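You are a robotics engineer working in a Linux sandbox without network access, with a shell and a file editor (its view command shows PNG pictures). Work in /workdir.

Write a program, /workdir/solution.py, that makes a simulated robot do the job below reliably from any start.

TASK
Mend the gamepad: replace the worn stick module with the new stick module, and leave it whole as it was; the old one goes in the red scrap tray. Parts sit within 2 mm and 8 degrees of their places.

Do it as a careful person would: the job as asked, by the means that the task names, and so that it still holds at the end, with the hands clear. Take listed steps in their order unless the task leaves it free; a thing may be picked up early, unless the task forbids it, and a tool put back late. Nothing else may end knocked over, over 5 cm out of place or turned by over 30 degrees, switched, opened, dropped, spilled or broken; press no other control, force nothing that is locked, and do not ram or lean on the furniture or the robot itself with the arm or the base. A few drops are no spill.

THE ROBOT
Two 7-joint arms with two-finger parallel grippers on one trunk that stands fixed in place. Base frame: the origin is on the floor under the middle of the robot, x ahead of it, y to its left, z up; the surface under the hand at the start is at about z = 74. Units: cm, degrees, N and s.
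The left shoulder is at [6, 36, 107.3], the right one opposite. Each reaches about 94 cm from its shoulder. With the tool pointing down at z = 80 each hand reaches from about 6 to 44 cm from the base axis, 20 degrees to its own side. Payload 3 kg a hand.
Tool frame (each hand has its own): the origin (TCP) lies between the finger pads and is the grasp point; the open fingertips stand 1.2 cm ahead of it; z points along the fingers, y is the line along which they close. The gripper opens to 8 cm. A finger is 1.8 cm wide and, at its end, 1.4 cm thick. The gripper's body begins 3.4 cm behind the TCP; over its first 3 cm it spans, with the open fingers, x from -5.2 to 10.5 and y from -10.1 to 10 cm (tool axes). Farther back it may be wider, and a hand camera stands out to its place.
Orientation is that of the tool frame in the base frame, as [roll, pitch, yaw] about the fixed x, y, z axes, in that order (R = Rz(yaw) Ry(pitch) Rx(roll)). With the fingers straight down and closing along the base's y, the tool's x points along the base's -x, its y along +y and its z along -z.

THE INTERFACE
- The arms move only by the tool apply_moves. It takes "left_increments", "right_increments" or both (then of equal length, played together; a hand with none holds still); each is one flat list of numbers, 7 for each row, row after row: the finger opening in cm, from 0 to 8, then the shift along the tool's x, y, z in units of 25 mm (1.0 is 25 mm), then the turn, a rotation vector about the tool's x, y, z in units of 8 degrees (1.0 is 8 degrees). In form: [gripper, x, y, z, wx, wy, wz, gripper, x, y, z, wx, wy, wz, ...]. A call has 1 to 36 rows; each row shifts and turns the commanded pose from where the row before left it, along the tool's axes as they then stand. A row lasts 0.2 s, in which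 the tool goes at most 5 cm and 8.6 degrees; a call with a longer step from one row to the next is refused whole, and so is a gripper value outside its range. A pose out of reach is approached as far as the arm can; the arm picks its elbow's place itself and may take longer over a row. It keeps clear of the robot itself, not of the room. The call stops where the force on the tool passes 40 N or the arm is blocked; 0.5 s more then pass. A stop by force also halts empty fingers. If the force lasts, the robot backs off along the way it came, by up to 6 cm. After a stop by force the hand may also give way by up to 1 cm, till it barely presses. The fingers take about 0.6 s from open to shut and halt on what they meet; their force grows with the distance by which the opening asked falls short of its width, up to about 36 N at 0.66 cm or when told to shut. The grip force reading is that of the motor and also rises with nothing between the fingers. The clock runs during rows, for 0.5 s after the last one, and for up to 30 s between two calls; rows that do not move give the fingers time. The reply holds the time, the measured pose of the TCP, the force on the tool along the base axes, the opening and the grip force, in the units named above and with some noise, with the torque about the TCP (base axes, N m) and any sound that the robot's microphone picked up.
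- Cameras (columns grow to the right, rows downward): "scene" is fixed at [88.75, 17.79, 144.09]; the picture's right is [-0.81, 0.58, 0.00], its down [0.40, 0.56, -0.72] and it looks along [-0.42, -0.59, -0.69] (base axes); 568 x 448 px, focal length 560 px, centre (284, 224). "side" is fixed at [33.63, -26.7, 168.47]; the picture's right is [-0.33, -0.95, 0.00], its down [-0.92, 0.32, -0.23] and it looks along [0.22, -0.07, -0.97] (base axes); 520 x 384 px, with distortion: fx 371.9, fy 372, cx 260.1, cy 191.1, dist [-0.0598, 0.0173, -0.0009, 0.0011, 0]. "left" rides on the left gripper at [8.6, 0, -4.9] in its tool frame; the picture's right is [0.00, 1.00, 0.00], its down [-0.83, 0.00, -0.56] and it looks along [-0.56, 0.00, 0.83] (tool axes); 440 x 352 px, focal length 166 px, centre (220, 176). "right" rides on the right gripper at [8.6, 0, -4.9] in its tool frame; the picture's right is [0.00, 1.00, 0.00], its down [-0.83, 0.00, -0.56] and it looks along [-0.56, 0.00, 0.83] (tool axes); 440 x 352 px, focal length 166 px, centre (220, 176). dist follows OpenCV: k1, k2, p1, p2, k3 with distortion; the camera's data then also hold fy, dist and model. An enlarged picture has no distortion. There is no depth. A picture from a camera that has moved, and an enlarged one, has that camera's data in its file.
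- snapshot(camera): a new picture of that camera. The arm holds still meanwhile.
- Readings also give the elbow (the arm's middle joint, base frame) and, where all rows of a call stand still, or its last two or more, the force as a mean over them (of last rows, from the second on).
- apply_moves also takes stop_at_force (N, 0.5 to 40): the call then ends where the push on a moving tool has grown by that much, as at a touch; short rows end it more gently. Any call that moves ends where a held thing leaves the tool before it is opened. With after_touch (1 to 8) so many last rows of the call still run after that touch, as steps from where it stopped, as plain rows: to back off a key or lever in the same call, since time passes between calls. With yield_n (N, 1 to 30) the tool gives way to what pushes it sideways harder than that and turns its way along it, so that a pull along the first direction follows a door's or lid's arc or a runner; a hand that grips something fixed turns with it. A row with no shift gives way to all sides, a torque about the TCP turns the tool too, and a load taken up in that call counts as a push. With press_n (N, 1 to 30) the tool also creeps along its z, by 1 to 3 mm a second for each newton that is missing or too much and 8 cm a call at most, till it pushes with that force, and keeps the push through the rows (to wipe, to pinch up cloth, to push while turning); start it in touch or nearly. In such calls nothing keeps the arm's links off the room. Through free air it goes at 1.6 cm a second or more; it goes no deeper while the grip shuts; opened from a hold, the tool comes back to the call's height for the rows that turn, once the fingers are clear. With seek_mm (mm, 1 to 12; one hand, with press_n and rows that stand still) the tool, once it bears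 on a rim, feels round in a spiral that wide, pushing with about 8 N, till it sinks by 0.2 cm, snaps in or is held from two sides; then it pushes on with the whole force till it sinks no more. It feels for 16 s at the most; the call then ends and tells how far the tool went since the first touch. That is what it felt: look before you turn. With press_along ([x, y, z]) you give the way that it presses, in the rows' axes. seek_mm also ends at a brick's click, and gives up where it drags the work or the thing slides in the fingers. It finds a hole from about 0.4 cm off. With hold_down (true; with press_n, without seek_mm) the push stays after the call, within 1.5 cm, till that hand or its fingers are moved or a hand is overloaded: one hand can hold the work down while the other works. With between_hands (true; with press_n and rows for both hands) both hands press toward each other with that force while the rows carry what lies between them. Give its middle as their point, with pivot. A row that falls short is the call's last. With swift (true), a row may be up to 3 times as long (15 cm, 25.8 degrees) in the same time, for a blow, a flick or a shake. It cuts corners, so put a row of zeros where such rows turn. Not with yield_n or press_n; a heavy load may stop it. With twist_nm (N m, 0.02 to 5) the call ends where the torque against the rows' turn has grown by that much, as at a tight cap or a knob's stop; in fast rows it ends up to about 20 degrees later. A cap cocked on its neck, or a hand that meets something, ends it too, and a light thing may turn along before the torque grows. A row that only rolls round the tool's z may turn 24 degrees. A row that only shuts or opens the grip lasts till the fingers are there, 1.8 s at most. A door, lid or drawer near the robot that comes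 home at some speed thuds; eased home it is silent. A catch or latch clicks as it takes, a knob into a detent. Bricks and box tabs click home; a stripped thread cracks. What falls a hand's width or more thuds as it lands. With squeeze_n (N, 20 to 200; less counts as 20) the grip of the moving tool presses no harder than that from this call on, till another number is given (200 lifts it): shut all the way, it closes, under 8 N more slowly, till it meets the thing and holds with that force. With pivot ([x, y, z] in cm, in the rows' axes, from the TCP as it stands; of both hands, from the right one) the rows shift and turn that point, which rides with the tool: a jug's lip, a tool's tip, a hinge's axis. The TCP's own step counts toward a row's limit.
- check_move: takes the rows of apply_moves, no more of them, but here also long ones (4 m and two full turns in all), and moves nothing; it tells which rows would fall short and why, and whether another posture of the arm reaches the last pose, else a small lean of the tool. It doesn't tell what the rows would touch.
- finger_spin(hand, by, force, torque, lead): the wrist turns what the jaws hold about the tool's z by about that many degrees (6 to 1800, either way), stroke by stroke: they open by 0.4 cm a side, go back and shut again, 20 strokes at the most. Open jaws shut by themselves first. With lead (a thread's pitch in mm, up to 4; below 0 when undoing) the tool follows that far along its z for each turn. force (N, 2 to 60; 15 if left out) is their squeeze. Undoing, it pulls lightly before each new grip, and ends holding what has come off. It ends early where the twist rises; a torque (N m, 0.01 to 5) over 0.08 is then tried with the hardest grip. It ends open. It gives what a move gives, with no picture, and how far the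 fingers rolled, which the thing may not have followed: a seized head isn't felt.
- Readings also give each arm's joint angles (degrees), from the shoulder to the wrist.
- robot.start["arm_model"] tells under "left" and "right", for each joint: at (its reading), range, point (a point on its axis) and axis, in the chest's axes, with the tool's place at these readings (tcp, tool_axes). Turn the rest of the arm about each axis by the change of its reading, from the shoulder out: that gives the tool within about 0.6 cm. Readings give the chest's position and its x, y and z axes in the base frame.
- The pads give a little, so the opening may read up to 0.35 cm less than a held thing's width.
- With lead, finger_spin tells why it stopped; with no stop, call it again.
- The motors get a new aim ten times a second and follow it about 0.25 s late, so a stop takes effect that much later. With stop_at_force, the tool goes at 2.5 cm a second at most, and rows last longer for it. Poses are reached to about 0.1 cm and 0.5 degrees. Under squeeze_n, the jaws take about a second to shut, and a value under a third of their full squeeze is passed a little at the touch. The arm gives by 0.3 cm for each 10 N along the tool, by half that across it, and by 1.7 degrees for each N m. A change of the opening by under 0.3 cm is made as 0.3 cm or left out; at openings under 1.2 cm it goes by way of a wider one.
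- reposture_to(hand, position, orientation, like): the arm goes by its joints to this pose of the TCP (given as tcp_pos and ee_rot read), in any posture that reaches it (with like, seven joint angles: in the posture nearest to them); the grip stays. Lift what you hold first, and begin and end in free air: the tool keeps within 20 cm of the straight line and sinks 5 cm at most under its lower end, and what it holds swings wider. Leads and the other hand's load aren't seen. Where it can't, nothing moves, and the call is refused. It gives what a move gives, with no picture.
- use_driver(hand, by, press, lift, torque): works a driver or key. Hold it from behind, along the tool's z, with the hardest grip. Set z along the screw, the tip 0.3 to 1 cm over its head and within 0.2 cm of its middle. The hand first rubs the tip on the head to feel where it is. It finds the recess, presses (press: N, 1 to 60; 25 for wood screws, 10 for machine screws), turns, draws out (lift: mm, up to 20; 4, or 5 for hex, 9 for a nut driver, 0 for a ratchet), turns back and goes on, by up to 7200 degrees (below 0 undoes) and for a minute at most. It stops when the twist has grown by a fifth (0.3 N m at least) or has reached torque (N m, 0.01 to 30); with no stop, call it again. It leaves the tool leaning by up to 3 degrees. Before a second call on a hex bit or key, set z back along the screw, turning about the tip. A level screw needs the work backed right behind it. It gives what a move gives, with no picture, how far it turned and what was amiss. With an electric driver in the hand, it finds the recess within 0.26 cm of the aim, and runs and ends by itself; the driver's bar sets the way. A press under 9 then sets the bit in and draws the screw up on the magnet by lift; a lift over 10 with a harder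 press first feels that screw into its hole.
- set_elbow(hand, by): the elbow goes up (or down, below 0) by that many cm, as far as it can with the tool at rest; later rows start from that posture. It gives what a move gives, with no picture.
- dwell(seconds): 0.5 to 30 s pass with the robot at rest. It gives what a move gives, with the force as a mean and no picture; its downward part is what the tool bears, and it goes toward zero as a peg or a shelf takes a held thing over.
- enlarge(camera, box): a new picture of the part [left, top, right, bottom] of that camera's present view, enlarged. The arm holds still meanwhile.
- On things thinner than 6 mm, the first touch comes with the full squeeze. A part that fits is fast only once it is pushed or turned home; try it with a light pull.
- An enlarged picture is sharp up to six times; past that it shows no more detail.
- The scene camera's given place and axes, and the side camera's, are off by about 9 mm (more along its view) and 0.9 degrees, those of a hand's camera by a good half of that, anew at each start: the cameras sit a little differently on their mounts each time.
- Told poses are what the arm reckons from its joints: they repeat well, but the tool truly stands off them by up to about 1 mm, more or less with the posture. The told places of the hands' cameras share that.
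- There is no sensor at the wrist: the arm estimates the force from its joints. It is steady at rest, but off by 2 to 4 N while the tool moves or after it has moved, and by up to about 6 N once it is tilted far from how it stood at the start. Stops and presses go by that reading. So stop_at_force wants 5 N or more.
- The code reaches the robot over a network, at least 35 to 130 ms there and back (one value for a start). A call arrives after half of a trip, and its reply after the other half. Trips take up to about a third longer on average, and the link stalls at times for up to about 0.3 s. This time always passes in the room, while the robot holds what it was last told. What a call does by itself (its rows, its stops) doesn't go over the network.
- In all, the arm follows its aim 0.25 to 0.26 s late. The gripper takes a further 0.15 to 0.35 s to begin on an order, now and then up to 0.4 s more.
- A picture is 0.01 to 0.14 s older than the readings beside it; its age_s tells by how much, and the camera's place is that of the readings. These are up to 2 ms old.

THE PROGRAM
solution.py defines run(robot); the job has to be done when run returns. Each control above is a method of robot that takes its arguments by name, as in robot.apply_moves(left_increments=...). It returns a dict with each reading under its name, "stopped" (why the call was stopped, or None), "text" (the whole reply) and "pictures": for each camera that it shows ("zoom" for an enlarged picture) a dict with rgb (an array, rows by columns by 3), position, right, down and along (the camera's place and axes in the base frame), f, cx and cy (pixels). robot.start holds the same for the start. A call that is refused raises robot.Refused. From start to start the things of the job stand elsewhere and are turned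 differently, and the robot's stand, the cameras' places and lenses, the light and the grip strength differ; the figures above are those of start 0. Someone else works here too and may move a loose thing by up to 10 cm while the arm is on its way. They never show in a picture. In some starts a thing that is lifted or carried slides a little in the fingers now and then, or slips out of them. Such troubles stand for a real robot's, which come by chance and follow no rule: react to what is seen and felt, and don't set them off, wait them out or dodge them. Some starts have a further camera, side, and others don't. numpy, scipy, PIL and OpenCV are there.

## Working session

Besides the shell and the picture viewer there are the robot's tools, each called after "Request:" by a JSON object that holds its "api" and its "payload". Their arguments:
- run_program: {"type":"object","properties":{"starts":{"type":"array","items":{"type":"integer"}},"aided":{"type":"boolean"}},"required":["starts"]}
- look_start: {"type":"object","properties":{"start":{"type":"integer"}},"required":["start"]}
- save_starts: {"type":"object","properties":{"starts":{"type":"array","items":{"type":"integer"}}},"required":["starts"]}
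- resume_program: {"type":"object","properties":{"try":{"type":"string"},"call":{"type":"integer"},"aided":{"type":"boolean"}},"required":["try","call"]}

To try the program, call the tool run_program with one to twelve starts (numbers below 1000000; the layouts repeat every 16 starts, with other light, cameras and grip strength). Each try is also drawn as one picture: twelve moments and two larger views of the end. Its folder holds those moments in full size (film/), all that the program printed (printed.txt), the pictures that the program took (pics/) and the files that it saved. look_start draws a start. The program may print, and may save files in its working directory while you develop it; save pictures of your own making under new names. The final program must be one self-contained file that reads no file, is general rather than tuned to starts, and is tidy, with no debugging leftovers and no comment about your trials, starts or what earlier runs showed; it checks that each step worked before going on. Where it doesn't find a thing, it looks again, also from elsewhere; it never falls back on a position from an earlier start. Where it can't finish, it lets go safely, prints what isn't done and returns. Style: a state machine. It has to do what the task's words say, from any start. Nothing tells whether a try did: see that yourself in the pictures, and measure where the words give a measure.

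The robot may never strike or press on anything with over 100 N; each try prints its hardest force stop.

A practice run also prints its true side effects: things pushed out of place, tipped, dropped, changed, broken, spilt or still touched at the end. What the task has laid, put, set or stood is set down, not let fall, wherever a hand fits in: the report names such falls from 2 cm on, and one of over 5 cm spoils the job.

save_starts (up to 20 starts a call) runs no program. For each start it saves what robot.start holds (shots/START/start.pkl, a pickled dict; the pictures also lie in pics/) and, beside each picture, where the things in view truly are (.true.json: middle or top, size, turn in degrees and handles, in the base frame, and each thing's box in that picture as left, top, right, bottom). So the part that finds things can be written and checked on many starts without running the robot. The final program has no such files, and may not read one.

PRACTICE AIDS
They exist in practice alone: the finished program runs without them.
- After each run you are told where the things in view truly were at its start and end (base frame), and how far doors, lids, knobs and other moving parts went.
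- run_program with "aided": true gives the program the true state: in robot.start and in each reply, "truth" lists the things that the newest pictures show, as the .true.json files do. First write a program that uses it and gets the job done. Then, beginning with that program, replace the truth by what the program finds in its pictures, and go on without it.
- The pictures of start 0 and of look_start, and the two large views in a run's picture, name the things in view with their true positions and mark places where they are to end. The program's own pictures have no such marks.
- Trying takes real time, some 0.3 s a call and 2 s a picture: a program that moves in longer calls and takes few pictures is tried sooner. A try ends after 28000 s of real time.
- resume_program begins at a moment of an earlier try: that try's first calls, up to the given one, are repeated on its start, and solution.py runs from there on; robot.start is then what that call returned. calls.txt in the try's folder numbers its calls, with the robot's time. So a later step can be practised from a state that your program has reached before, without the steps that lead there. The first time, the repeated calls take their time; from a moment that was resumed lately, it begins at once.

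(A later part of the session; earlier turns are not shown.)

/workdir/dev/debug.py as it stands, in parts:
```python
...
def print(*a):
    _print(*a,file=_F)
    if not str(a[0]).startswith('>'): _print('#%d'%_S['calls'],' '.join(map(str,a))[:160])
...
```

Request:
{"api": "run_program", "payload": {"starts": [76,77,78,79,80,81,82,83,84,85,86,87]}}

```text
start 76: the program ran to its end; ended at 900 s after 664 calls; force stops 0; side effects: none; picture: runs/074_start76/film.png
truly, at the start (base frame, cm): gamepad shell middle [59.3, -24.1, 75.9], turned -97.0 degrees; stick module middle [48.1, -5.4, 76.0], turned -119.0 degrees; faceplate middle [61.3, -24.3, 76.8], turned -97.0 degrees; thumb cap middle [60.6, -22.3, 78.1], turned -97.0 degrees; thumb cap middle [60.2, -26.1, 78.1], turned -97.0 degrees; direction disc middle [62.4, -19.6, 77.7], turned -97.0 degrees; red scrap tray top [42.9, -28.2, 74.4], turned -121.0 degrees; blue plug middle [47.4, 2.6, 74.6], turned -90.0 degrees; pink parts holder middle [48.1, -5.4, 74.5], turned -119.0 degrees; blue plug middle [47.4, 7.4, 74.6], turned -90.0 degrees; orange plug middle [47.4, 13.6, 74.5], turned -90.0 degrees; blue lead middle [36.2, 5.0, 74.3]; orange plug middle [47.4, 18.4, 74.5], turned -90.0 degrees; red scrap tray middle [42.9, -28.2, 75.0], turned 59.0 degrees; orange lead middle [36.2, 16.0, 74.3]; green plug middle [47.7, 24.6, 74.6], turned -90.0 degrees
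truly, at the end (base frame, cm): gamepad shell middle [59.3, -24.3, 75.9], turned -97.0 degrees; stick module middle [60.6, -22.5, 76.8], turned -97.0 degrees; faceplate middle [61.2, -24.5, 76.8], turned -97.0 degrees; thumb cap middle [60.6, -22.5, 78.1], turned -97.0 degrees; thumb cap middle [60.1, -26.3, 78.1], turned -97.0 degrees; direction disc middle [62.4, -19.8, 77.7], turned -98.0 degrees; worn stick module middle [42.8, -28.2, 75.8], turned -93.0 degrees; red scrap tray top [42.9, -28.2, 74.4], turned -121.0 degrees; gamepad leaflet middle [80.2, -29.0, 87.3], turned -91.0 degrees; red scrap tray middle [42.9, -28.2, 75.0], turned 59.0 degrees; green lead middle [36.2, 27.0, 74.3]; pink parts holder middle [48.1, -5.4, 74.5], turned -119.0 degrees; orange lead middle [36.2, 16.0, 74.3]; green plug middle [47.7, 29.4, 74.6], turned -90.0 degrees; green plug middle [47.7, 24.6, 74.6], turned -90.0 degrees; small spray bottle middle [44.0, 49.5, 79.3], turned -90.0 degrees
take_up: the faceplate has been moved

start 77: the program ran to its end; ended at 853 s after 609 calls; force stops 0; side effects: none; picture: runs/074_start77/film.png
truly, at the start (base frame, cm): gamepad shell middle [42.2, -33.7, 75.9], turned -98.0 degrees; stick module middle [44.3, -15.0, 76.0], turned -115.0 degrees; faceplate middle [44.2, -34.0, 76.8], turned -98.0 degrees; thumb cap middle [43.6, -32.0, 78.1], turned -98.0 degrees; thumb cap middle [43.1, -35.8, 78.1], turned -98.0 degrees; direction disc middle [45.4, -29.3, 77.7], turned -98.0 degrees; red scrap tray top [57.4, -23.0, 74.4], turned 83.0 degrees; red scrap tray middle [57.4, -23.0, 75.0], turned -97.0 degrees; pink parts holder middle [44.3, -15.0, 74.5], turned -115.0 degrees; gamepad leaflet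 middle [77.9, -26.6, 87.3], turned -94.0 degrees; blue plug middle [47.4, 2.6, 74.6], turned -90.0 degrees; blue plug middle [47.4, 7.4, 74.6], turned -90.0 degrees; orange plug middle [47.4, 13.6, 74.5], turned -90.0 degrees; blue lead middle [36.2, 5.0, 74.3]; wiring chart middle [79.4, 21.5, 92.8], turned -90.0 degrees; orange plug middle [47.4, 18.4, 74.5], turned -90.0 degrees
truly, at the end (base frame, cm): gamepad shell middle [42.8, -33.8, 75.9], turned -99.0 degrees; stick module middle [44.2, -32.1, 76.8], turned -98.0 degrees; faceplate middle [44.8, -34.1, 76.8], turned -99.0 degrees; thumb cap middle [44.2, -32.1, 78.1], turned -98.0 degrees; thumb cap middle [43.6, -35.9, 78.1], turned -98.0 degrees; direction disc middle [46.1, -29.5, 77.7], turned -99.0 degrees; worn stick module middle [57.4, -23.0, 75.8], turned -98.0 degrees; red scrap tray top [57.4, -23.0, 74.4], turned 83.0 degrees; red scrap tray middle [57.4, -23.0, 75.0], turned -97.0 degrees; pink parts holder middle [44.3, -15.0, 74.5], turned -115.0 degrees; green lead middle [36.2, 27.0, 74.3]; lens brush middle [37.0, 49.0, 78.4], turned -90.0 degrees; orange lead middle [36.2, 16.0, 74.3]; green plug middle [47.7, 29.4, 74.6], turned -90.0 degrees; green plug middle [47.7, 24.6, 74.6], turned -90.0 degrees; small spray bottle middle [44.0, 49.5, 79.3], turned -90.0 degrees
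take_off: the right cap did not come off

start 78: the program ran to its end; ended at 870 s after 639 calls; force stops 0; side effects: none; picture: runs/074_start78/film.png
truly, at the start (base frame, cm): gamepad shell middle [72.4, -28.4, 75.9], turned -89.0 degrees; stick module middle [63.0, -12.0, 76.0], turned -93.0 degrees; faceplate middle [74.4, -28.4, 76.8], turned -89.0 degrees; thumb cap middle [73.4, -26.5, 78.1], turned -89.0 degrees; thumb cap middle [73.5, -30.3, 78.1], turned -89.0 degrees; direction disc middle [74.9, -23.6, 77.7], turned -89.0 degrees; red scrap tray top [56.4, -23.2, 74.4], turned 159.0 degrees; blue plug middle [57.4, 2.4, 74.6], turned -90.0 degrees; blue plug middle [57.4, -2.4, 74.6], turned -90.0 degrees; blue lead middle [46.2, 0.0, 74.3]; orange plug middle [57.4, 8.6, 74.5], turned -90.0 degrees; orange lead middle [46.2, 11.0, 74.3]; orange plug middle [57.4, 13.4, 74.5], turned -90.0 degrees; pink parts holder middle [63.0, -12.0, 74.5], turned -93.0 degrees; green plug middle [57.7, 19.6, 74.6], turned -90.0 degrees; green lead middle [46.2, 22.0, 74.3]
truly, at the end (base frame, cm): gamepad shell middle [72.4, -28.7, 75.9], turned -90.0 degrees; stick module middle [73.5, -26.8, 76.8], turned -90.0 degrees; faceplate middle [74.4, -28.7, 76.8], turned -90.0 degrees; thumb cap middle [73.5, -26.8, 78.1], turned -90.0 degrees; thumb cap middle [73.5, -30.6, 78.1], turned -90.0 degrees; direction disc middle [74.9, -23.9, 77.7], turned -90.0 degrees; worn stick module middle [56.4, -23.2, 75.8], turned -92.0 degrees; red scrap tray top [56.4, -23.2, 74.4], turned 159.0 degrees; gamepad leaflet middle [92.3, -31.8, 87.3], turned -88.0 degrees; red scrap tray middle [56.4, -23.2, 75.0], turned -21.0 degrees;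 pink parts holder middle [62.9, -12.0, 74.5], turned -93.0 degrees; green lead middle [46.2, 22.0, 74.3]; blue plug middle [57.4, -2.4, 74.6], turned -90.0 degrees; small spray bottle middle [54.0, 44.5, 79.3], turned -90.0 degrees; orange lead middle [46.2, 11.0, 74.3]; green plug middle [57.7, 24.4, 74.6], turned -90.0 degrees

start 79: the program ran to its end; ended at 792 s after 578 calls; force stops 0; side effects: none; picture: runs/074_start79/film.png
truly, at the start (base frame, cm): gamepad shell middle [51.7, -30.5, 75.9], turned -117.0 degrees; stick module middle [57.0, -14.7, 76.0], turned -91.0 degrees; faceplate middle [53.4, -31.4, 76.8], turned -117.0 degrees; thumb cap middle [53.5, -29.3, 78.1], turned -117.0 degrees; thumb cap middle [51.8, -32.7, 78.1], turned -117.0 degrees; direction disc middle [56.2, -27.5, 77.7], turned -117.0 degrees; red scrap tray top [45.0, -9.5, 74.4], turned 90.0 degrees; red scrap tray middle [45.0, -9.5, 75.0], turned -90.0 degrees; blue plug middle [47.4, 2.6, 74.6], turned -90.0 degrees; pink parts holder middle [57.0, -14.7, 74.5], turned -91.0 degrees; blue plug middle [47.4, 7.4, 74.6], turned -90.0 degrees; blue lead middle [36.2, 5.0, 74.3]; orange plug middle [47.4, 13.6, 74.5], turned -90.0 degrees; orange plug middle [47.4, 18.4, 74.5], turned -90.0 degrees; orange lead middle [36.2, 16.0, 74.3]; green plug middle [47.7, 24.6, 74.6], turned -90.0 degrees
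truly, at the end (base frame, cm): gamepad shell middle [52.1, -30.6, 75.9], turned -119.0 degrees; stick module middle [54.0, -29.5, 76.8], turned -118.0 degrees; faceplate middle [53.9, -31.5, 76.8], turned -119.0 degrees; thumb cap middle [54.0, -29.5, 78.1], turned -119.0 degrees; thumb cap middle [52.2, -32.8, 78.1], turned -119.0 degrees; direction disc middle [56.7, -27.7, 77.7], turned -119.0 degrees; worn stick module middle [45.1, -9.4, 75.8], turned -122.0 degrees; red scrap tray top [45.0, -9.5, 74.4], turned 90.0 degrees; pink parts holder middle [57.0, -14.7, 74.5], turned -91.0 degrees; gamepad leaflet middle [81.3, -29.8, 87.3], turned -93.0 degrees; green lead middle [36.2, 27.0, 74.3]; red scrap tray middle [45.0, -9.5, 75.0], turned -90.0 degrees; lens brush middle [37.0, 49.0, 78.4], turned -90.0 degrees; orange lead middle [36.2, 16.0, 74.3]; green plug middle [47.7, 29.4, 74.6], turned -90.0 degrees; green plug middle [47.7, 24.6, 74.6], turned -90.0 degrees

start 80: the program ran to its end; ended at 803 s after 586 calls; force stops 0; side effects: none; picture: runs/074_start80/film.png
truly, at the start (base frame, cm): gamepad shell middle [48.5, -26.6, 75.9], turned -104.0 degrees; stick module middle [60.9, -18.2, 76.0], turned -112.0 degrees; faceplate middle [50.5, -27.1, 76.8], turned -104.0 degrees; thumb cap middle [50.0, -25.0, 78.1], turned -104.0 degrees; thumb cap middle [49.1, -28.7, 78.1], turned -104.0 degrees; direction disc middle [52.2, -22.6, 77.7], turned -104.0 degrees; red scrap tray top [65.8, -31.8, 74.4], turned 56.0 degrees; blue plug middle [52.4, -2.4, 74.6], turned -90.0 degrees; blue plug middle [52.4, 2.4, 74.6], turned -90.0 degrees; blue lead middle [41.2, 0.0, 74.3]; orange plug middle [52.4, 8.6, 74.5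], turned -90.0 degrees; orange lead middle [41.2, 11.0, 74.3]; orange plug middle [52.4, 13.4, 74.5], turned -90.0 degrees; pink parts holder middle [60.9, -18.2, 74.5], turned -112.0 degrees; green plug middle [52.7, 19.6, 74.6], turned -90.0 degrees; green lead middle [41.2, 22.0, 74.3]
truly, at the end (base frame, cm): gamepad shell middle [48.5, -28.2, 75.9], turned -104.0 degrees; stick module middle [50.0, -26.7, 76.8], turned -104.0 degrees; faceplate middle [50.4, -28.7, 76.8], turned -105.0 degrees; thumb cap middle [50.0, -26.7, 78.1], turned -104.0 degrees; thumb cap middle [49.1, -30.3, 78.1], turned -104.0 degrees; direction disc middle [52.2, -24.2, 77.7], turned -105.0 degrees; worn stick module middle [65.9, -31.8, 75.8], turned -164.0 degrees; red scrap tray top [65.8, -31.8, 74.4], turned 56.0 degrees; red scrap tray middle [65.8, -31.8, 75.0], turned -124.0 degrees; pink parts holder middle [60.9, -18.2, 74.5], turned -112.0 degrees; lens brush middle [42.0, 44.0, 78.4], turned -90.0 degrees; green lead middle [41.2, 22.0, 74.3]; blue plug middle [52.4, -2.4, 74.6], turned -90.0 degrees; gamepad leaflet middle [84.5, -32.0, 87.3], turned -94.0 degrees; small spray bottle middle [49.0, 44.5, 79.3], turned -90.0 degrees; blue lead middle [41.2, 0.0, 74.3]
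fit: the faceplate has shifted in the fingers

start 81: the program ran to its end; ended at 867 s after 585 calls; force stops 0; side effects: none; picture: runs/074_start81/film.png
truly, at the start (base frame, cm): gamepad shell middle [57.9, -29.5, 75.9], turned -93.0 degrees; stick module middle [74.2, -14.2, 76.0], turned -85.0 degrees; faceplate middle [59.9, -29.6, 76.8], turned -93.0 degrees; thumb cap middle [59.1, -27.7, 78.1], turned -93.0 degrees; thumb cap middle [58.9, -31.4, 78.1], turned -93.0 degrees; direction disc middle [60.8, -24.8, 77.7], turned -93.0 degrees; red scrap tray top [55.0, -9.5, 74.4], turned 90.0 degrees; blue lead middle [46.2, 5.0, 74.3]; blue plug middle [57.4, 2.6, 74.6], turned -90.0 degrees; blue plug middle [57.4, 7.4, 74.6], turned -90.0 degrees; orange lead middle [46.2, 16.0, 74.3]; orange plug middle [57.4, 13.6, 74.5], turned -90.0 degrees; red scrap tray middle [55.0, -9.5, 75.0], turned -90.0 degrees; orange plug middle [57.4, 18.4, 74.5], turned -90.0 degrees; green plug middle [57.7, 24.6, 74.6], turned -90.0 degrees; green lead middle [46.2, 27.0, 74.3]
truly, at the end (base frame, cm): gamepad shell middle [58.4, -29.6, 75.9], turned -94.0 degrees; stick module middle [59.6, -27.7, 76.8], turned -94.0 degrees; faceplate middle [60.3, -29.7, 76.8], turned -93.0 degrees; thumb cap middle [59.6, -27.7, 78.1], turned -93.0 degrees; thumb cap middle [59.3, -31.5, 78.1], turned -93.0 degrees; direction disc middle [61.3, -25.0, 77.7], turned -94.0 degrees; worn stick module middle [55.1, -9.4, 75.8], turned -123.0 degrees; red scrap tray top [55.0, -9.5, 74.4], turned 90.0 degrees; red scrap tray middle [55.0, -9.5, 75.0], turned -90.0 degrees; pink parts holder middle [74.2, -14.3, 74.5], turned -85.0 degrees; gamepad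 leaflet middle [90.8, -28.9, 87.3], turned -98.0 degrees; green lead middle [46.2, 27.0, 74.3]; lens brush middle [47.0, 49.0, 78.4], turned -90.0 degrees; orange lead middle [46.2, 16.0, 74.3]; blue plug middle [57.4, 2.6, 74.6], turned -90.0 degrees; small spray bottle middle [54.0, 49.5, 79.3], turned -90.0 degrees
take_off: the right cap did not come off

start 82: the program ran to its end; ended at 872 s after 592 calls; force stops 0; side effects: none; picture: runs/074_start82/film.png
truly, at the start (base frame, cm): gamepad shell middle [60.4, -31.9, 75.9], turned -108.0 degrees; stick module middle [64.2, -17.3, 76.0], turned -109.0 degrees; faceplate middle [62.3, -32.5, 76.8], turned -108.0 degrees; thumb cap middle [62.1, -30.4, 78.1], turned -108.0 degrees; thumb cap middle [60.8, -34.0, 78.1], turned -108.0 degrees; direction disc middle [64.4, -28.1, 77.7], turned -108.0 degrees; red scrap tray top [52.0, -13.0, 74.4], turned 16.0 degrees; wiring chart middle [84.4, 21.5, 92.8], turned -90.0 degrees; blue plug middle [52.4, 2.6, 74.6], turned -90.0 degrees; blue plug middle [52.4, 7.4, 74.6], turned -90.0 degrees; orange plug middle [52.4, 13.6, 74.5], turned -90.0 degrees; pink parts holder middle [64.2, -17.3, 74.5], turned -109.0 degrees; red scrap tray middle [52.0, -13.0, 75.0], turned -164.0 degrees; orange plug middle [52.4, 18.4, 74.5], turned -90.0 degrees; blue lead middle [41.2, 5.0, 74.3]; green plug middle [52.7, 24.6, 74.6], turned -90.0 degrees
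truly, at the end (base frame, cm): gamepad shell middle [60.5, -31.5, 75.9], turned -110.0 degrees; stick module middle [62.2, -30.1, 76.8], turned -109.0 degrees; faceplate middle [62.4, -32.2, 76.8], turned -110.0 degrees; thumb cap middle [62.2, -30.1, 78.1], turned -110.0 degrees; thumb cap middle [60.9, -33.7, 78.1], turned -110.0 degrees; direction disc middle [64.6, -27.9, 77.7], turned -110.0 degrees; worn stick module middle [52.0, -12.9, 75.8], turned -93.0 degrees; red scrap tray top [52.0, -13.0, 74.4], turned 16.0 degrees; pink parts holder middle [64.1, -17.2, 74.5], turned -109.0 degrees; gamepad leaflet middle [86.9, -27.4, 87.3], turned -94.0 degrees; red scrap tray middle [52.0, -13.0, 75.0], turned -164.0 degrees; green lead middle [41.2, 27.0, 74.3]; lens brush middle [42.0, 49.0, 78.4], turned -90.0 degrees; orange lead middle [41.2, 16.0, 74.3]; small spray bottle middle [49.0, 49.5, 79.3], turned -90.0 degrees; green plug middle [52.7, 29.4, 74.6], turned -90.0 degrees

start 83: the program ran to its end; ended at 853 s after 611 calls; force stops 0; side effects: none; picture: runs/074_start83/film.png
truly, at the start (base frame, cm): gamepad shell middle [67.4, -40.4, 75.9], turned -100.0 degrees; stick module middle [71.1, -18.0, 76.0], turned -96.0 degrees; faceplate middle [69.4, -40.7, 76.8], turned -100.0 degrees; thumb cap middle [68.8, -38.7, 78.1], turned -100.0 degrees; thumb cap middle [68.2, -42.4, 78.1], turned -100.0 degrees; direction disc middle [70.8, -36.1, 77.7], turned -100.0 degrees; red scrap tray top [59.5, -19.1, 74.4], turned -149.0 degrees; blue lead middle [51.2, 0.0, 74.3]; orange lead middle [51.2, 11.0, 74.3]; blue plug middle [62.4, -2.4, 74.6], turned -90.0 degrees; blue plug middle [62.4, 2.4, 74.6], turned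 -90.0 degrees; red scrap tray middle [59.5, -19.1, 75.0], turned 31.0 degrees; orange plug middle [62.4, 8.6, 74.5], turned -90.0 degrees; orange plug middle [62.4, 13.4, 74.5], turned -90.0 degrees; green lead middle [51.2, 22.0, 74.3]
truly, at the end (base frame, cm): gamepad shell middle [67.4, -40.8, 75.9], turned -101.0 degrees; stick module middle [68.8, -39.1, 76.8], turned -101.0 degrees; faceplate middle [69.3, -41.2, 76.8], turned -101.0 degrees; thumb cap middle [68.8, -39.1, 78.1], turned -101.0 degrees; thumb cap middle [68.1, -42.8, 78.1], turned -101.0 degrees; direction disc middle [70.8, -36.6, 77.7], turned -102.0 degrees; worn stick module middle [59.5, -18.9, 75.8], turned -101.0 degrees; red scrap tray top [59.5, -19.1, 74.4], turned -149.0 degrees; gamepad leaflet middle [87.5, -35.8, 87.3], turned -91.0 degrees; pink parts holder middle [71.1, -18.0, 74.5], turned -96.0 degrees; red scrap tray middle [59.5, -19.1, 75.0], turned 31.0 degrees; lens brush middle [52.0, 44.0, 78.4], turned -90.0 degrees; green lead middle [51.2, 22.0, 74.3]; small spray bottle middle [59.0, 44.5, 79.3], turned -90.0 degrees; orange lead middle [51.2, 11.0, 74.3]; blue plug middle [62.4, -2.4, 74.6], turned -90.0 degrees

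start 84: the program ran to its end; ended at 781 s after 536 calls; force stops 0; side effects: none; picture: runs/074_start84/film.png
truly, at the start (base frame, cm): gamepad shell middle [49.1, -36.5, 75.9], turned -90.0 degrees; stick module middle [55.1, -14.4, 76.0], turned -103.0 degrees; faceplate middle [51.1, -36.5, 76.8], turned -90.0 degrees; thumb cap middle [50.2, -34.6, 78.1], turned -90.0 degrees; thumb cap middle [50.2, -38.4, 78.1], turned -90.0 degrees; direction disc middle [51.7, -31.7, 77.7], turned -90.0 degrees; red scrap tray top [45.0, -9.5, 74.4], turned 90.0 degrees; red scrap tray middle [45.0, -9.5, 75.0], turned -90.0 degrees; blue plug middle [47.4, 2.6, 74.6], turned -90.0 degrees; pink parts holder middle [55.1, -14.4, 74.5], turned -103.0 degrees; blue plug middle [47.4, 7.4, 74.6], turned -90.0 degrees; blue lead middle [36.2, 5.0, 74.3]; orange plug middle [47.4, 13.6, 74.5], turned -90.0 degrees; orange plug middle [47.4, 18.4, 74.5], turned -90.0 degrees; orange lead middle [36.2, 16.0, 74.3]; green plug middle [47.7, 24.6, 74.6], turned -90.0 degrees
truly, at the end (base frame, cm): gamepad shell middle [48.7, -36.7, 75.9], turned -89.0 degrees; stick module middle [49.7, -34.8, 76.8], turned -89.0 degrees; faceplate middle [50.7, -36.7, 76.8], turned -89.0 degrees; thumb cap middle [49.7, -34.8, 78.1], turned -89.0 degrees; thumb cap middle [49.8, -38.6, 78.1], turned -89.0 degrees; direction disc middle [51.2, -31.9, 77.7], turned -89.0 degrees; worn stick module middle [45.1, -9.4, 75.8], turned -120.0 degrees; red scrap tray top [45.0, -9.5, 74.4], turned 90.0 degrees; green lead middle [36.2, 27.0, 74.3]; pink parts holder middle [55.1, -14.4, 74.5], turned -103.0 degrees; lens brush middle [37.0, 49.0, 78.4], turned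 -90.0 degrees; gamepad leaflet middle [82.1, -28.2, 87.3], turned -97.0 degrees; orange lead middle [36.2, 16.0, 74.3]; green plug middle [47.7, 29.4, 74.6], turned -90.0 degrees; green plug middle [47.7, 24.6, 74.6], turned -90.0 degrees; small spray bottle middle [44.0, 49.5, 79.3], turned -90.0 degrees

start 85: the program ran to its end; ended at 901 s after 596 calls; force stops 0; side effects: none; picture: runs/074_start85/film.png
truly, at the start (base frame, cm): gamepad shell middle [68.8, -41.4, 75.9], turned -117.0 degrees; stick module middle [77.6, -25.8, 76.0], turned -71.0 degrees; faceplate middle [70.5, -42.3, 76.8], turned -117.0 degrees; thumb cap middle [70.6, -40.2, 78.1], turned -117.0 degrees; thumb cap middle [68.9, -43.6, 78.1], turned -117.0 degrees; direction disc middle [73.3, -38.3, 77.7], turned -117.0 degrees; red scrap tray top [56.0, -24.2, 74.4], turned 54.0 degrees; blue lead middle [51.2, 0.0, 74.3]; blue plug middle [62.4, -2.4, 74.6], turned -90.0 degrees; blue plug middle [62.4, 2.4, 74.6], turned -90.0 degrees; orange lead middle [51.2, 11.0, 74.3]; red scrap tray middle [56.0, -24.2, 75.0], turned -126.0 degrees; orange plug middle [62.4, 8.6, 74.5], turned -90.0 degrees; orange plug middle [62.4, 13.4, 74.5], turned -90.0 degrees; green lead middle [51.2, 22.0, 74.3]; green plug middle [62.7, 19.6, 74.6], turned -90.0 degrees
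truly, at the end (base frame, cm): gamepad shell middle [68.3, -40.5, 75.9], turned -119.0 degrees; stick module middle [70.2, -39.4, 76.8], turned -118.0 degrees; faceplate middle [70.0, -41.5, 76.8], turned -119.0 degrees; thumb cap middle [70.2, -39.4, 78.1], turned -119.0 degrees; thumb cap middle [68.3, -42.7, 78.1], turned -119.0 degrees; direction disc middle [72.9, -37.6, 77.7], turned -119.0 degrees; worn stick module middle [55.9, -24.2, 75.8], turned -93.0 degrees; red scrap tray top [56.0, -24.2, 74.4], turned 54.0 degrees; pink parts holder middle [77.6, -25.8, 74.5], turned -71.0 degrees; gamepad leaflet middle [95.2, -33.9, 87.3], turned -98.0 degrees; red scrap tray middle [56.0, -24.2, 75.0], turned -126.0 degrees; lens brush middle [52.0, 44.0, 78.4], turned -90.0 degrees; green lead middle [51.2, 22.0, 74.3]; small spray bottle middle [59.0, 44.5, 79.3], turned -90.0 degrees; orange lead middle [51.2, 11.0, 74.3]

start 86: the program ran to its end; ended at 730 s after 530 calls; force stops 0; side effects: none; picture: runs/074_start86/film.png
truly, at the start (base frame, cm): gamepad shell middle [50.8, -35.6, 75.9], turned -84.0 degrees; stick module middle [47.8, -9.2, 76.0], turned -75.0 degrees; faceplate middle [52.8, -35.4, 76.8], turned -84.0 degrees; thumb cap middle [51.7, -33.6, 78.1], turned -84.0 degrees; thumb cap middle [52.1, -37.3, 78.1], turned -84.0 degrees; direction disc middle [52.9, -30.5, 77.7], turned -84.0 degrees; red scrap tray top [53.4, -19.7, 74.4], turned -55.0 degrees; blue plug middle [47.4, 2.6, 74.6], turned -90.0 degrees; pink parts holder middle [47.8, -9.2, 74.5], turned -75.0 degrees; blue plug middle [47.4, 7.4, 74.6], turned -90.0 degrees; orange plug middle [47.4, 13.6, 74.5], turned -90.0 degrees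; red scrap tray middle [53.4, -19.7, 75.0], turned 125.0 degrees; blue lead middle [36.2, 5.0, 74.3]; orange plug middle [47.4, 18.4, 74.5], turned -90.0 degrees; wiring chart middle [79.4, 21.5, 92.8], turned -90.0 degrees; orange lead middle [36.2, 16.0, 74.3]
truly, at the end (base frame, cm): gamepad shell middle [51.0, -35.6, 75.9], turned -84.0 degrees; stick module middle [51.9, -33.6, 76.8], turned -83.0 degrees; faceplate middle [53.0, -35.3, 76.8], turned -84.0 degrees; thumb cap middle [51.9, -33.6, 78.1], turned -84.0 degrees; thumb cap middle [52.3, -37.3, 78.1], turned -84.0 degrees; direction disc middle [53.1, -30.5, 77.7], turned -85.0 degrees; worn stick module middle [53.4, -19.6, 75.8], turned -84.0 degrees; red scrap tray top [53.4, -19.7, 74.4], turned -55.0 degrees; red scrap tray middle [53.4, -19.7, 75.0], turned 125.0 degrees; gamepad leaflet middle [80.4, -24.6, 87.3], turned -83.0 degrees; green lead middle [36.2, 27.0, 74.3]; lens brush middle [37.0, 49.0, 78.4], turned -90.0 degrees; orange lead middle [36.2, 16.0, 74.3]; pink parts holder middle [47.8, -9.2, 74.5], turned -75.0 degrees; green plug middle [47.7, 29.4, 74.6], turned -90.0 degrees; small spray bottle middle [44.0, 49.5, 79.3], turned -90.0 degrees

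start 87: the program ran to its end; ended at 845 s after 599 calls; force stops 0; side effects: none; picture: runs/074_start87/film.png
truly, at the start (base frame, cm): gamepad shell middle [60.2, -38.6, 75.9], turned -46.0 degrees; stick module middle [66.5, -18.1, 76.0], turned -96.0 degrees; faceplate middle [61.7, -37.2, 76.8], turned -46.0 degrees; thumb cap middle [59.7, -36.4, 78.1], turned -46.0 degrees; thumb cap middle [62.3, -39.2, 78.1], turned -46.0 degrees; direction disc middle [58.8, -33.3, 77.7], turned -46.0 degrees; red scrap tray top [57.4, -15.4, 74.4], turned 92.0 degrees; blue lead middle [46.2, -5.0, 74.3]; blue plug middle [57.5, -7.4, 74.6], turned -90.0 degrees; blue plug middle [57.4, -2.6, 74.6], turned -90.0 degrees; orange lead middle [46.2, 6.0, 74.3]; orange plug middle [57.4, 3.6, 74.5], turned -90.0 degrees; red scrap tray middle [57.4, -15.4, 75.0], turned -88.0 degrees; orange plug middle [57.4, 8.4, 74.5], turned -90.0 degrees; green plug middle [57.7, 14.6, 74.6], turned -90.0 degrees; green lead middle [46.2, 17.0, 74.3]
truly, at the end (base frame, cm): gamepad shell middle [59.9, -38.3, 75.9], turned -46.0 degrees; stick module middle [59.4, -36.2, 76.8], turned -46.0 degrees; faceplate middle [61.4, -36.9, 76.8], turned -46.0 degrees; thumb cap middle [59.4, -36.2, 78.1], turned -46.0 degrees; thumb cap middle [62.0, -38.9, 78.1], turned -47.0 degrees; direction disc middle [58.5, -33.1, 77.7], turned -47.0 degrees; worn stick module middle [57.3, -15.3, 75.8], turned -152.0 degrees; red scrap tray top [57.4, -15.4, 74.4], turned 92.0 degrees; gamepad leaflet middle [87.6, -38.3, 87.3], turned -97.0 degrees; pink parts holder middle [66.5, -18.1, 74.5], turned -96.0 degrees; red scrap tray middle [57.4, -15.4, 75.0],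 turned -88.0 degrees; lens brush middle [47.0, 39.0, 78.4], turned -90.0 degrees; small spray bottle middle [54.0, 39.5, 79.3], turned -90.0 degrees; green lead middle [46.2, 17.0, 74.3]; blue plug middle [57.5, -7.4, 74.6], turned -90.0 degrees; blue plug middle [57.4, -2.6, 74.6], turned -90.0 degrees
```

```bash
cd /workdir; ls runs/074_start80; cat runs/074_start80/printed.txt
```

```text
calls.txt
film
film.png
pics
printed.txt
solution.py
fit: the faceplate has shifted in the fingers
```

View /workdir/runs/074_start80/film.png

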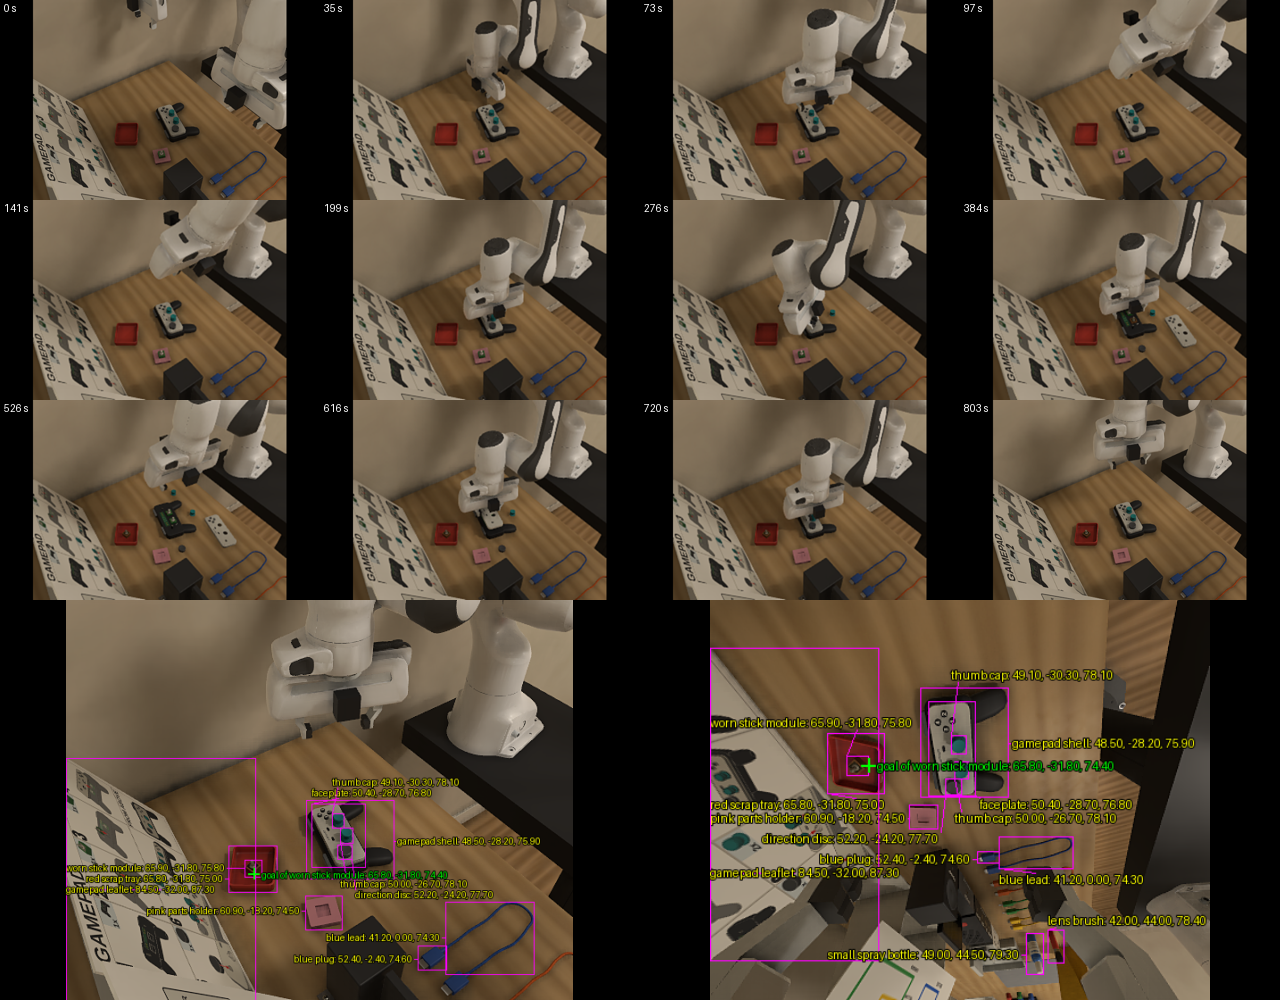

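```bash
cd /workdir; cat > dev/verdict.py <<'E'
"""stdin: one line a try: start | shell x y yaw | module | plate | cap | cap | disc | worn x y | tray x y"""
import sys,numpy as np
HOME=dict(module=(-1.9,-0.9),plate=(0,0),capL=(-1.9,-0.9),capR=(1.9,-0.9),disc=(-4.8,0.6))
def rot(a): a=np.radians(a); return np.array([[np.cos(a),-np.sin(a)],[np.sin(a),np.cos(a)]])
for line in sys.stdin:
    f=[np.array(x.split(),float) for x in line.split('|')]
    sh=f[1]; out=[]
    for (n,h),p in zip(HOME.items(),f[2:7]):
        extra={'plate':0}.get(n,0)
        want=sh[:2]+rot(sh[2])@(np.array(h)+[0,1.97])
        out.append((np.linalg.norm(p[:2]-want),abs((p[2]-sh[2]+180)%360-180)))
    o=np.array(out)
    print(int(f[0][0]),'worst mm %.1f'%(10*o[:,0].max()),'worst deg %.0f'%o[:,1].max(),'worn off tray middle cm %.1f'%np.linalg.norm(f[7]-f[8]))
E
python dev/verdict.py <<'E'
76|59.3 -24.3 -97|60.6 -22.5 -97|61.2 -24.5 -97|60.6 -22.5 -97|60.1 -26.3 -97|62.4 -19.8 -98|42.8 -28.2|42.9 -28.2
77|42.8 -33.8 -99|44.2 -32.1 -98|44.8 -34.1 -99|44.2 -32.1 -98|43.6 -35.9 -98|46.1 -29.5 -99|57.4 -23|57.4 -23
78|72.4 -28.7 -90|73.5 -26.8 -90|74.4 -28.7 -90|73.5 -26.8 -90|73.5 -30.6 -90|74.9 -23.9 -90|56.4 -23.2|56.4 -23.2
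79|52.1 -30.6 -119|54 -29.5 -118|53.9 -31.5 -119|54 -29.5 -119|52.2 -32.8 -119|56.7 -27.7 -119|45.1 -9.4|45 -9.5
80|48.5 -28.2 -104|50 -26.7 -104|50.4 -28.7 -105|50 -26.7 -104|49.1 -30.3 -104|52.2 -24.2 -105|65.9 -31.8|65.8 -31.8
81|58.4 -29.6 -94|59.6 -27.7 -94|60.3 -29.7 -93|59.6 -27.7 -93|59.3 -31.5 -93|61.3 -25 -94|55.1 -9.4|55 -9.5
82|60.5 -31.5 -110|62.2 -30.1 -109|62.4 -32.2 -110|62.2 -30.1 -110|60.9 -33.7 -110|64.6 -27.9 -110|52 -12.9|52 -13
83|67.4 -40.8 -101|68.8 -39.1 -101|69.3 -41.2 -101|68.8 -39.1 -101|68.1 -42.8 -101|70.8 -36.6 -102|59.5 -18.9|59.5 -19.1
84|48.7 -36.7 -89|49.7 -34.8 -89|50.7 -36.7 -89|49.7 -34.8 -89|49.8 -38.6 -89|51.2 -31.9 -89|45.1 -9.4|45 -9.5
85|68.3 -40.5 -119|70.2 -39.4 -118|70 -41.5 -119|70.2 -39.4 -119|68.3 -42.7 -119|72.9 -37.6 -119|55.9 -24.2|56 -24.2
86|51 -35.6 -84|51.9 -33.6 -83|53 -35.3 -84|51.9 -33.6 -84|52.3 -37.3 -84|53.1 -30.5 -85|53.4 -19.6|53.4 -19.7
87|59.9 -38.3 -46|59.4 -36.2 -46|61.4 -36.9 -46|59.4 -36.2 -46|62 -38.9 -47|58.5 -33.1 -47|57.3 -15.3|57.4 -15.4
E
```

```text
76 worst mm 0.7 worst deg 1 worn off tray middle cm 0.1
77 worst mm 0.7 worst deg 1 worn off tray middle cm 0.0
78 worst mm 0.7 worst deg 0 worn off tray middle cm 0.0
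79 worst mm 0.9 worst deg 1 worn off tray middle cm 0.1
80 worst mm 0.8 worst deg 1 worn off tray middle cm 0.1
81 worst mm 0.8 worst deg 1 worn off tray middle cm 0.1
82 worst mm 0.7 worst deg 1 worn off tray middle cm 0.1
83 worst mm 0.7 worst deg 1 worn off tray middle cm 0.2
84 worst mm 0.5 worst deg 0 worn off tray middle cm 0.1
85 worst mm 0.6 worst deg 1 worn off tray middle cm 0.1
86 worst mm 1.0 worst deg 1 worn off tray middle cm 0.1
87 worst mm 0.9 worst deg 1 worn off tray middle cm 0.1
```

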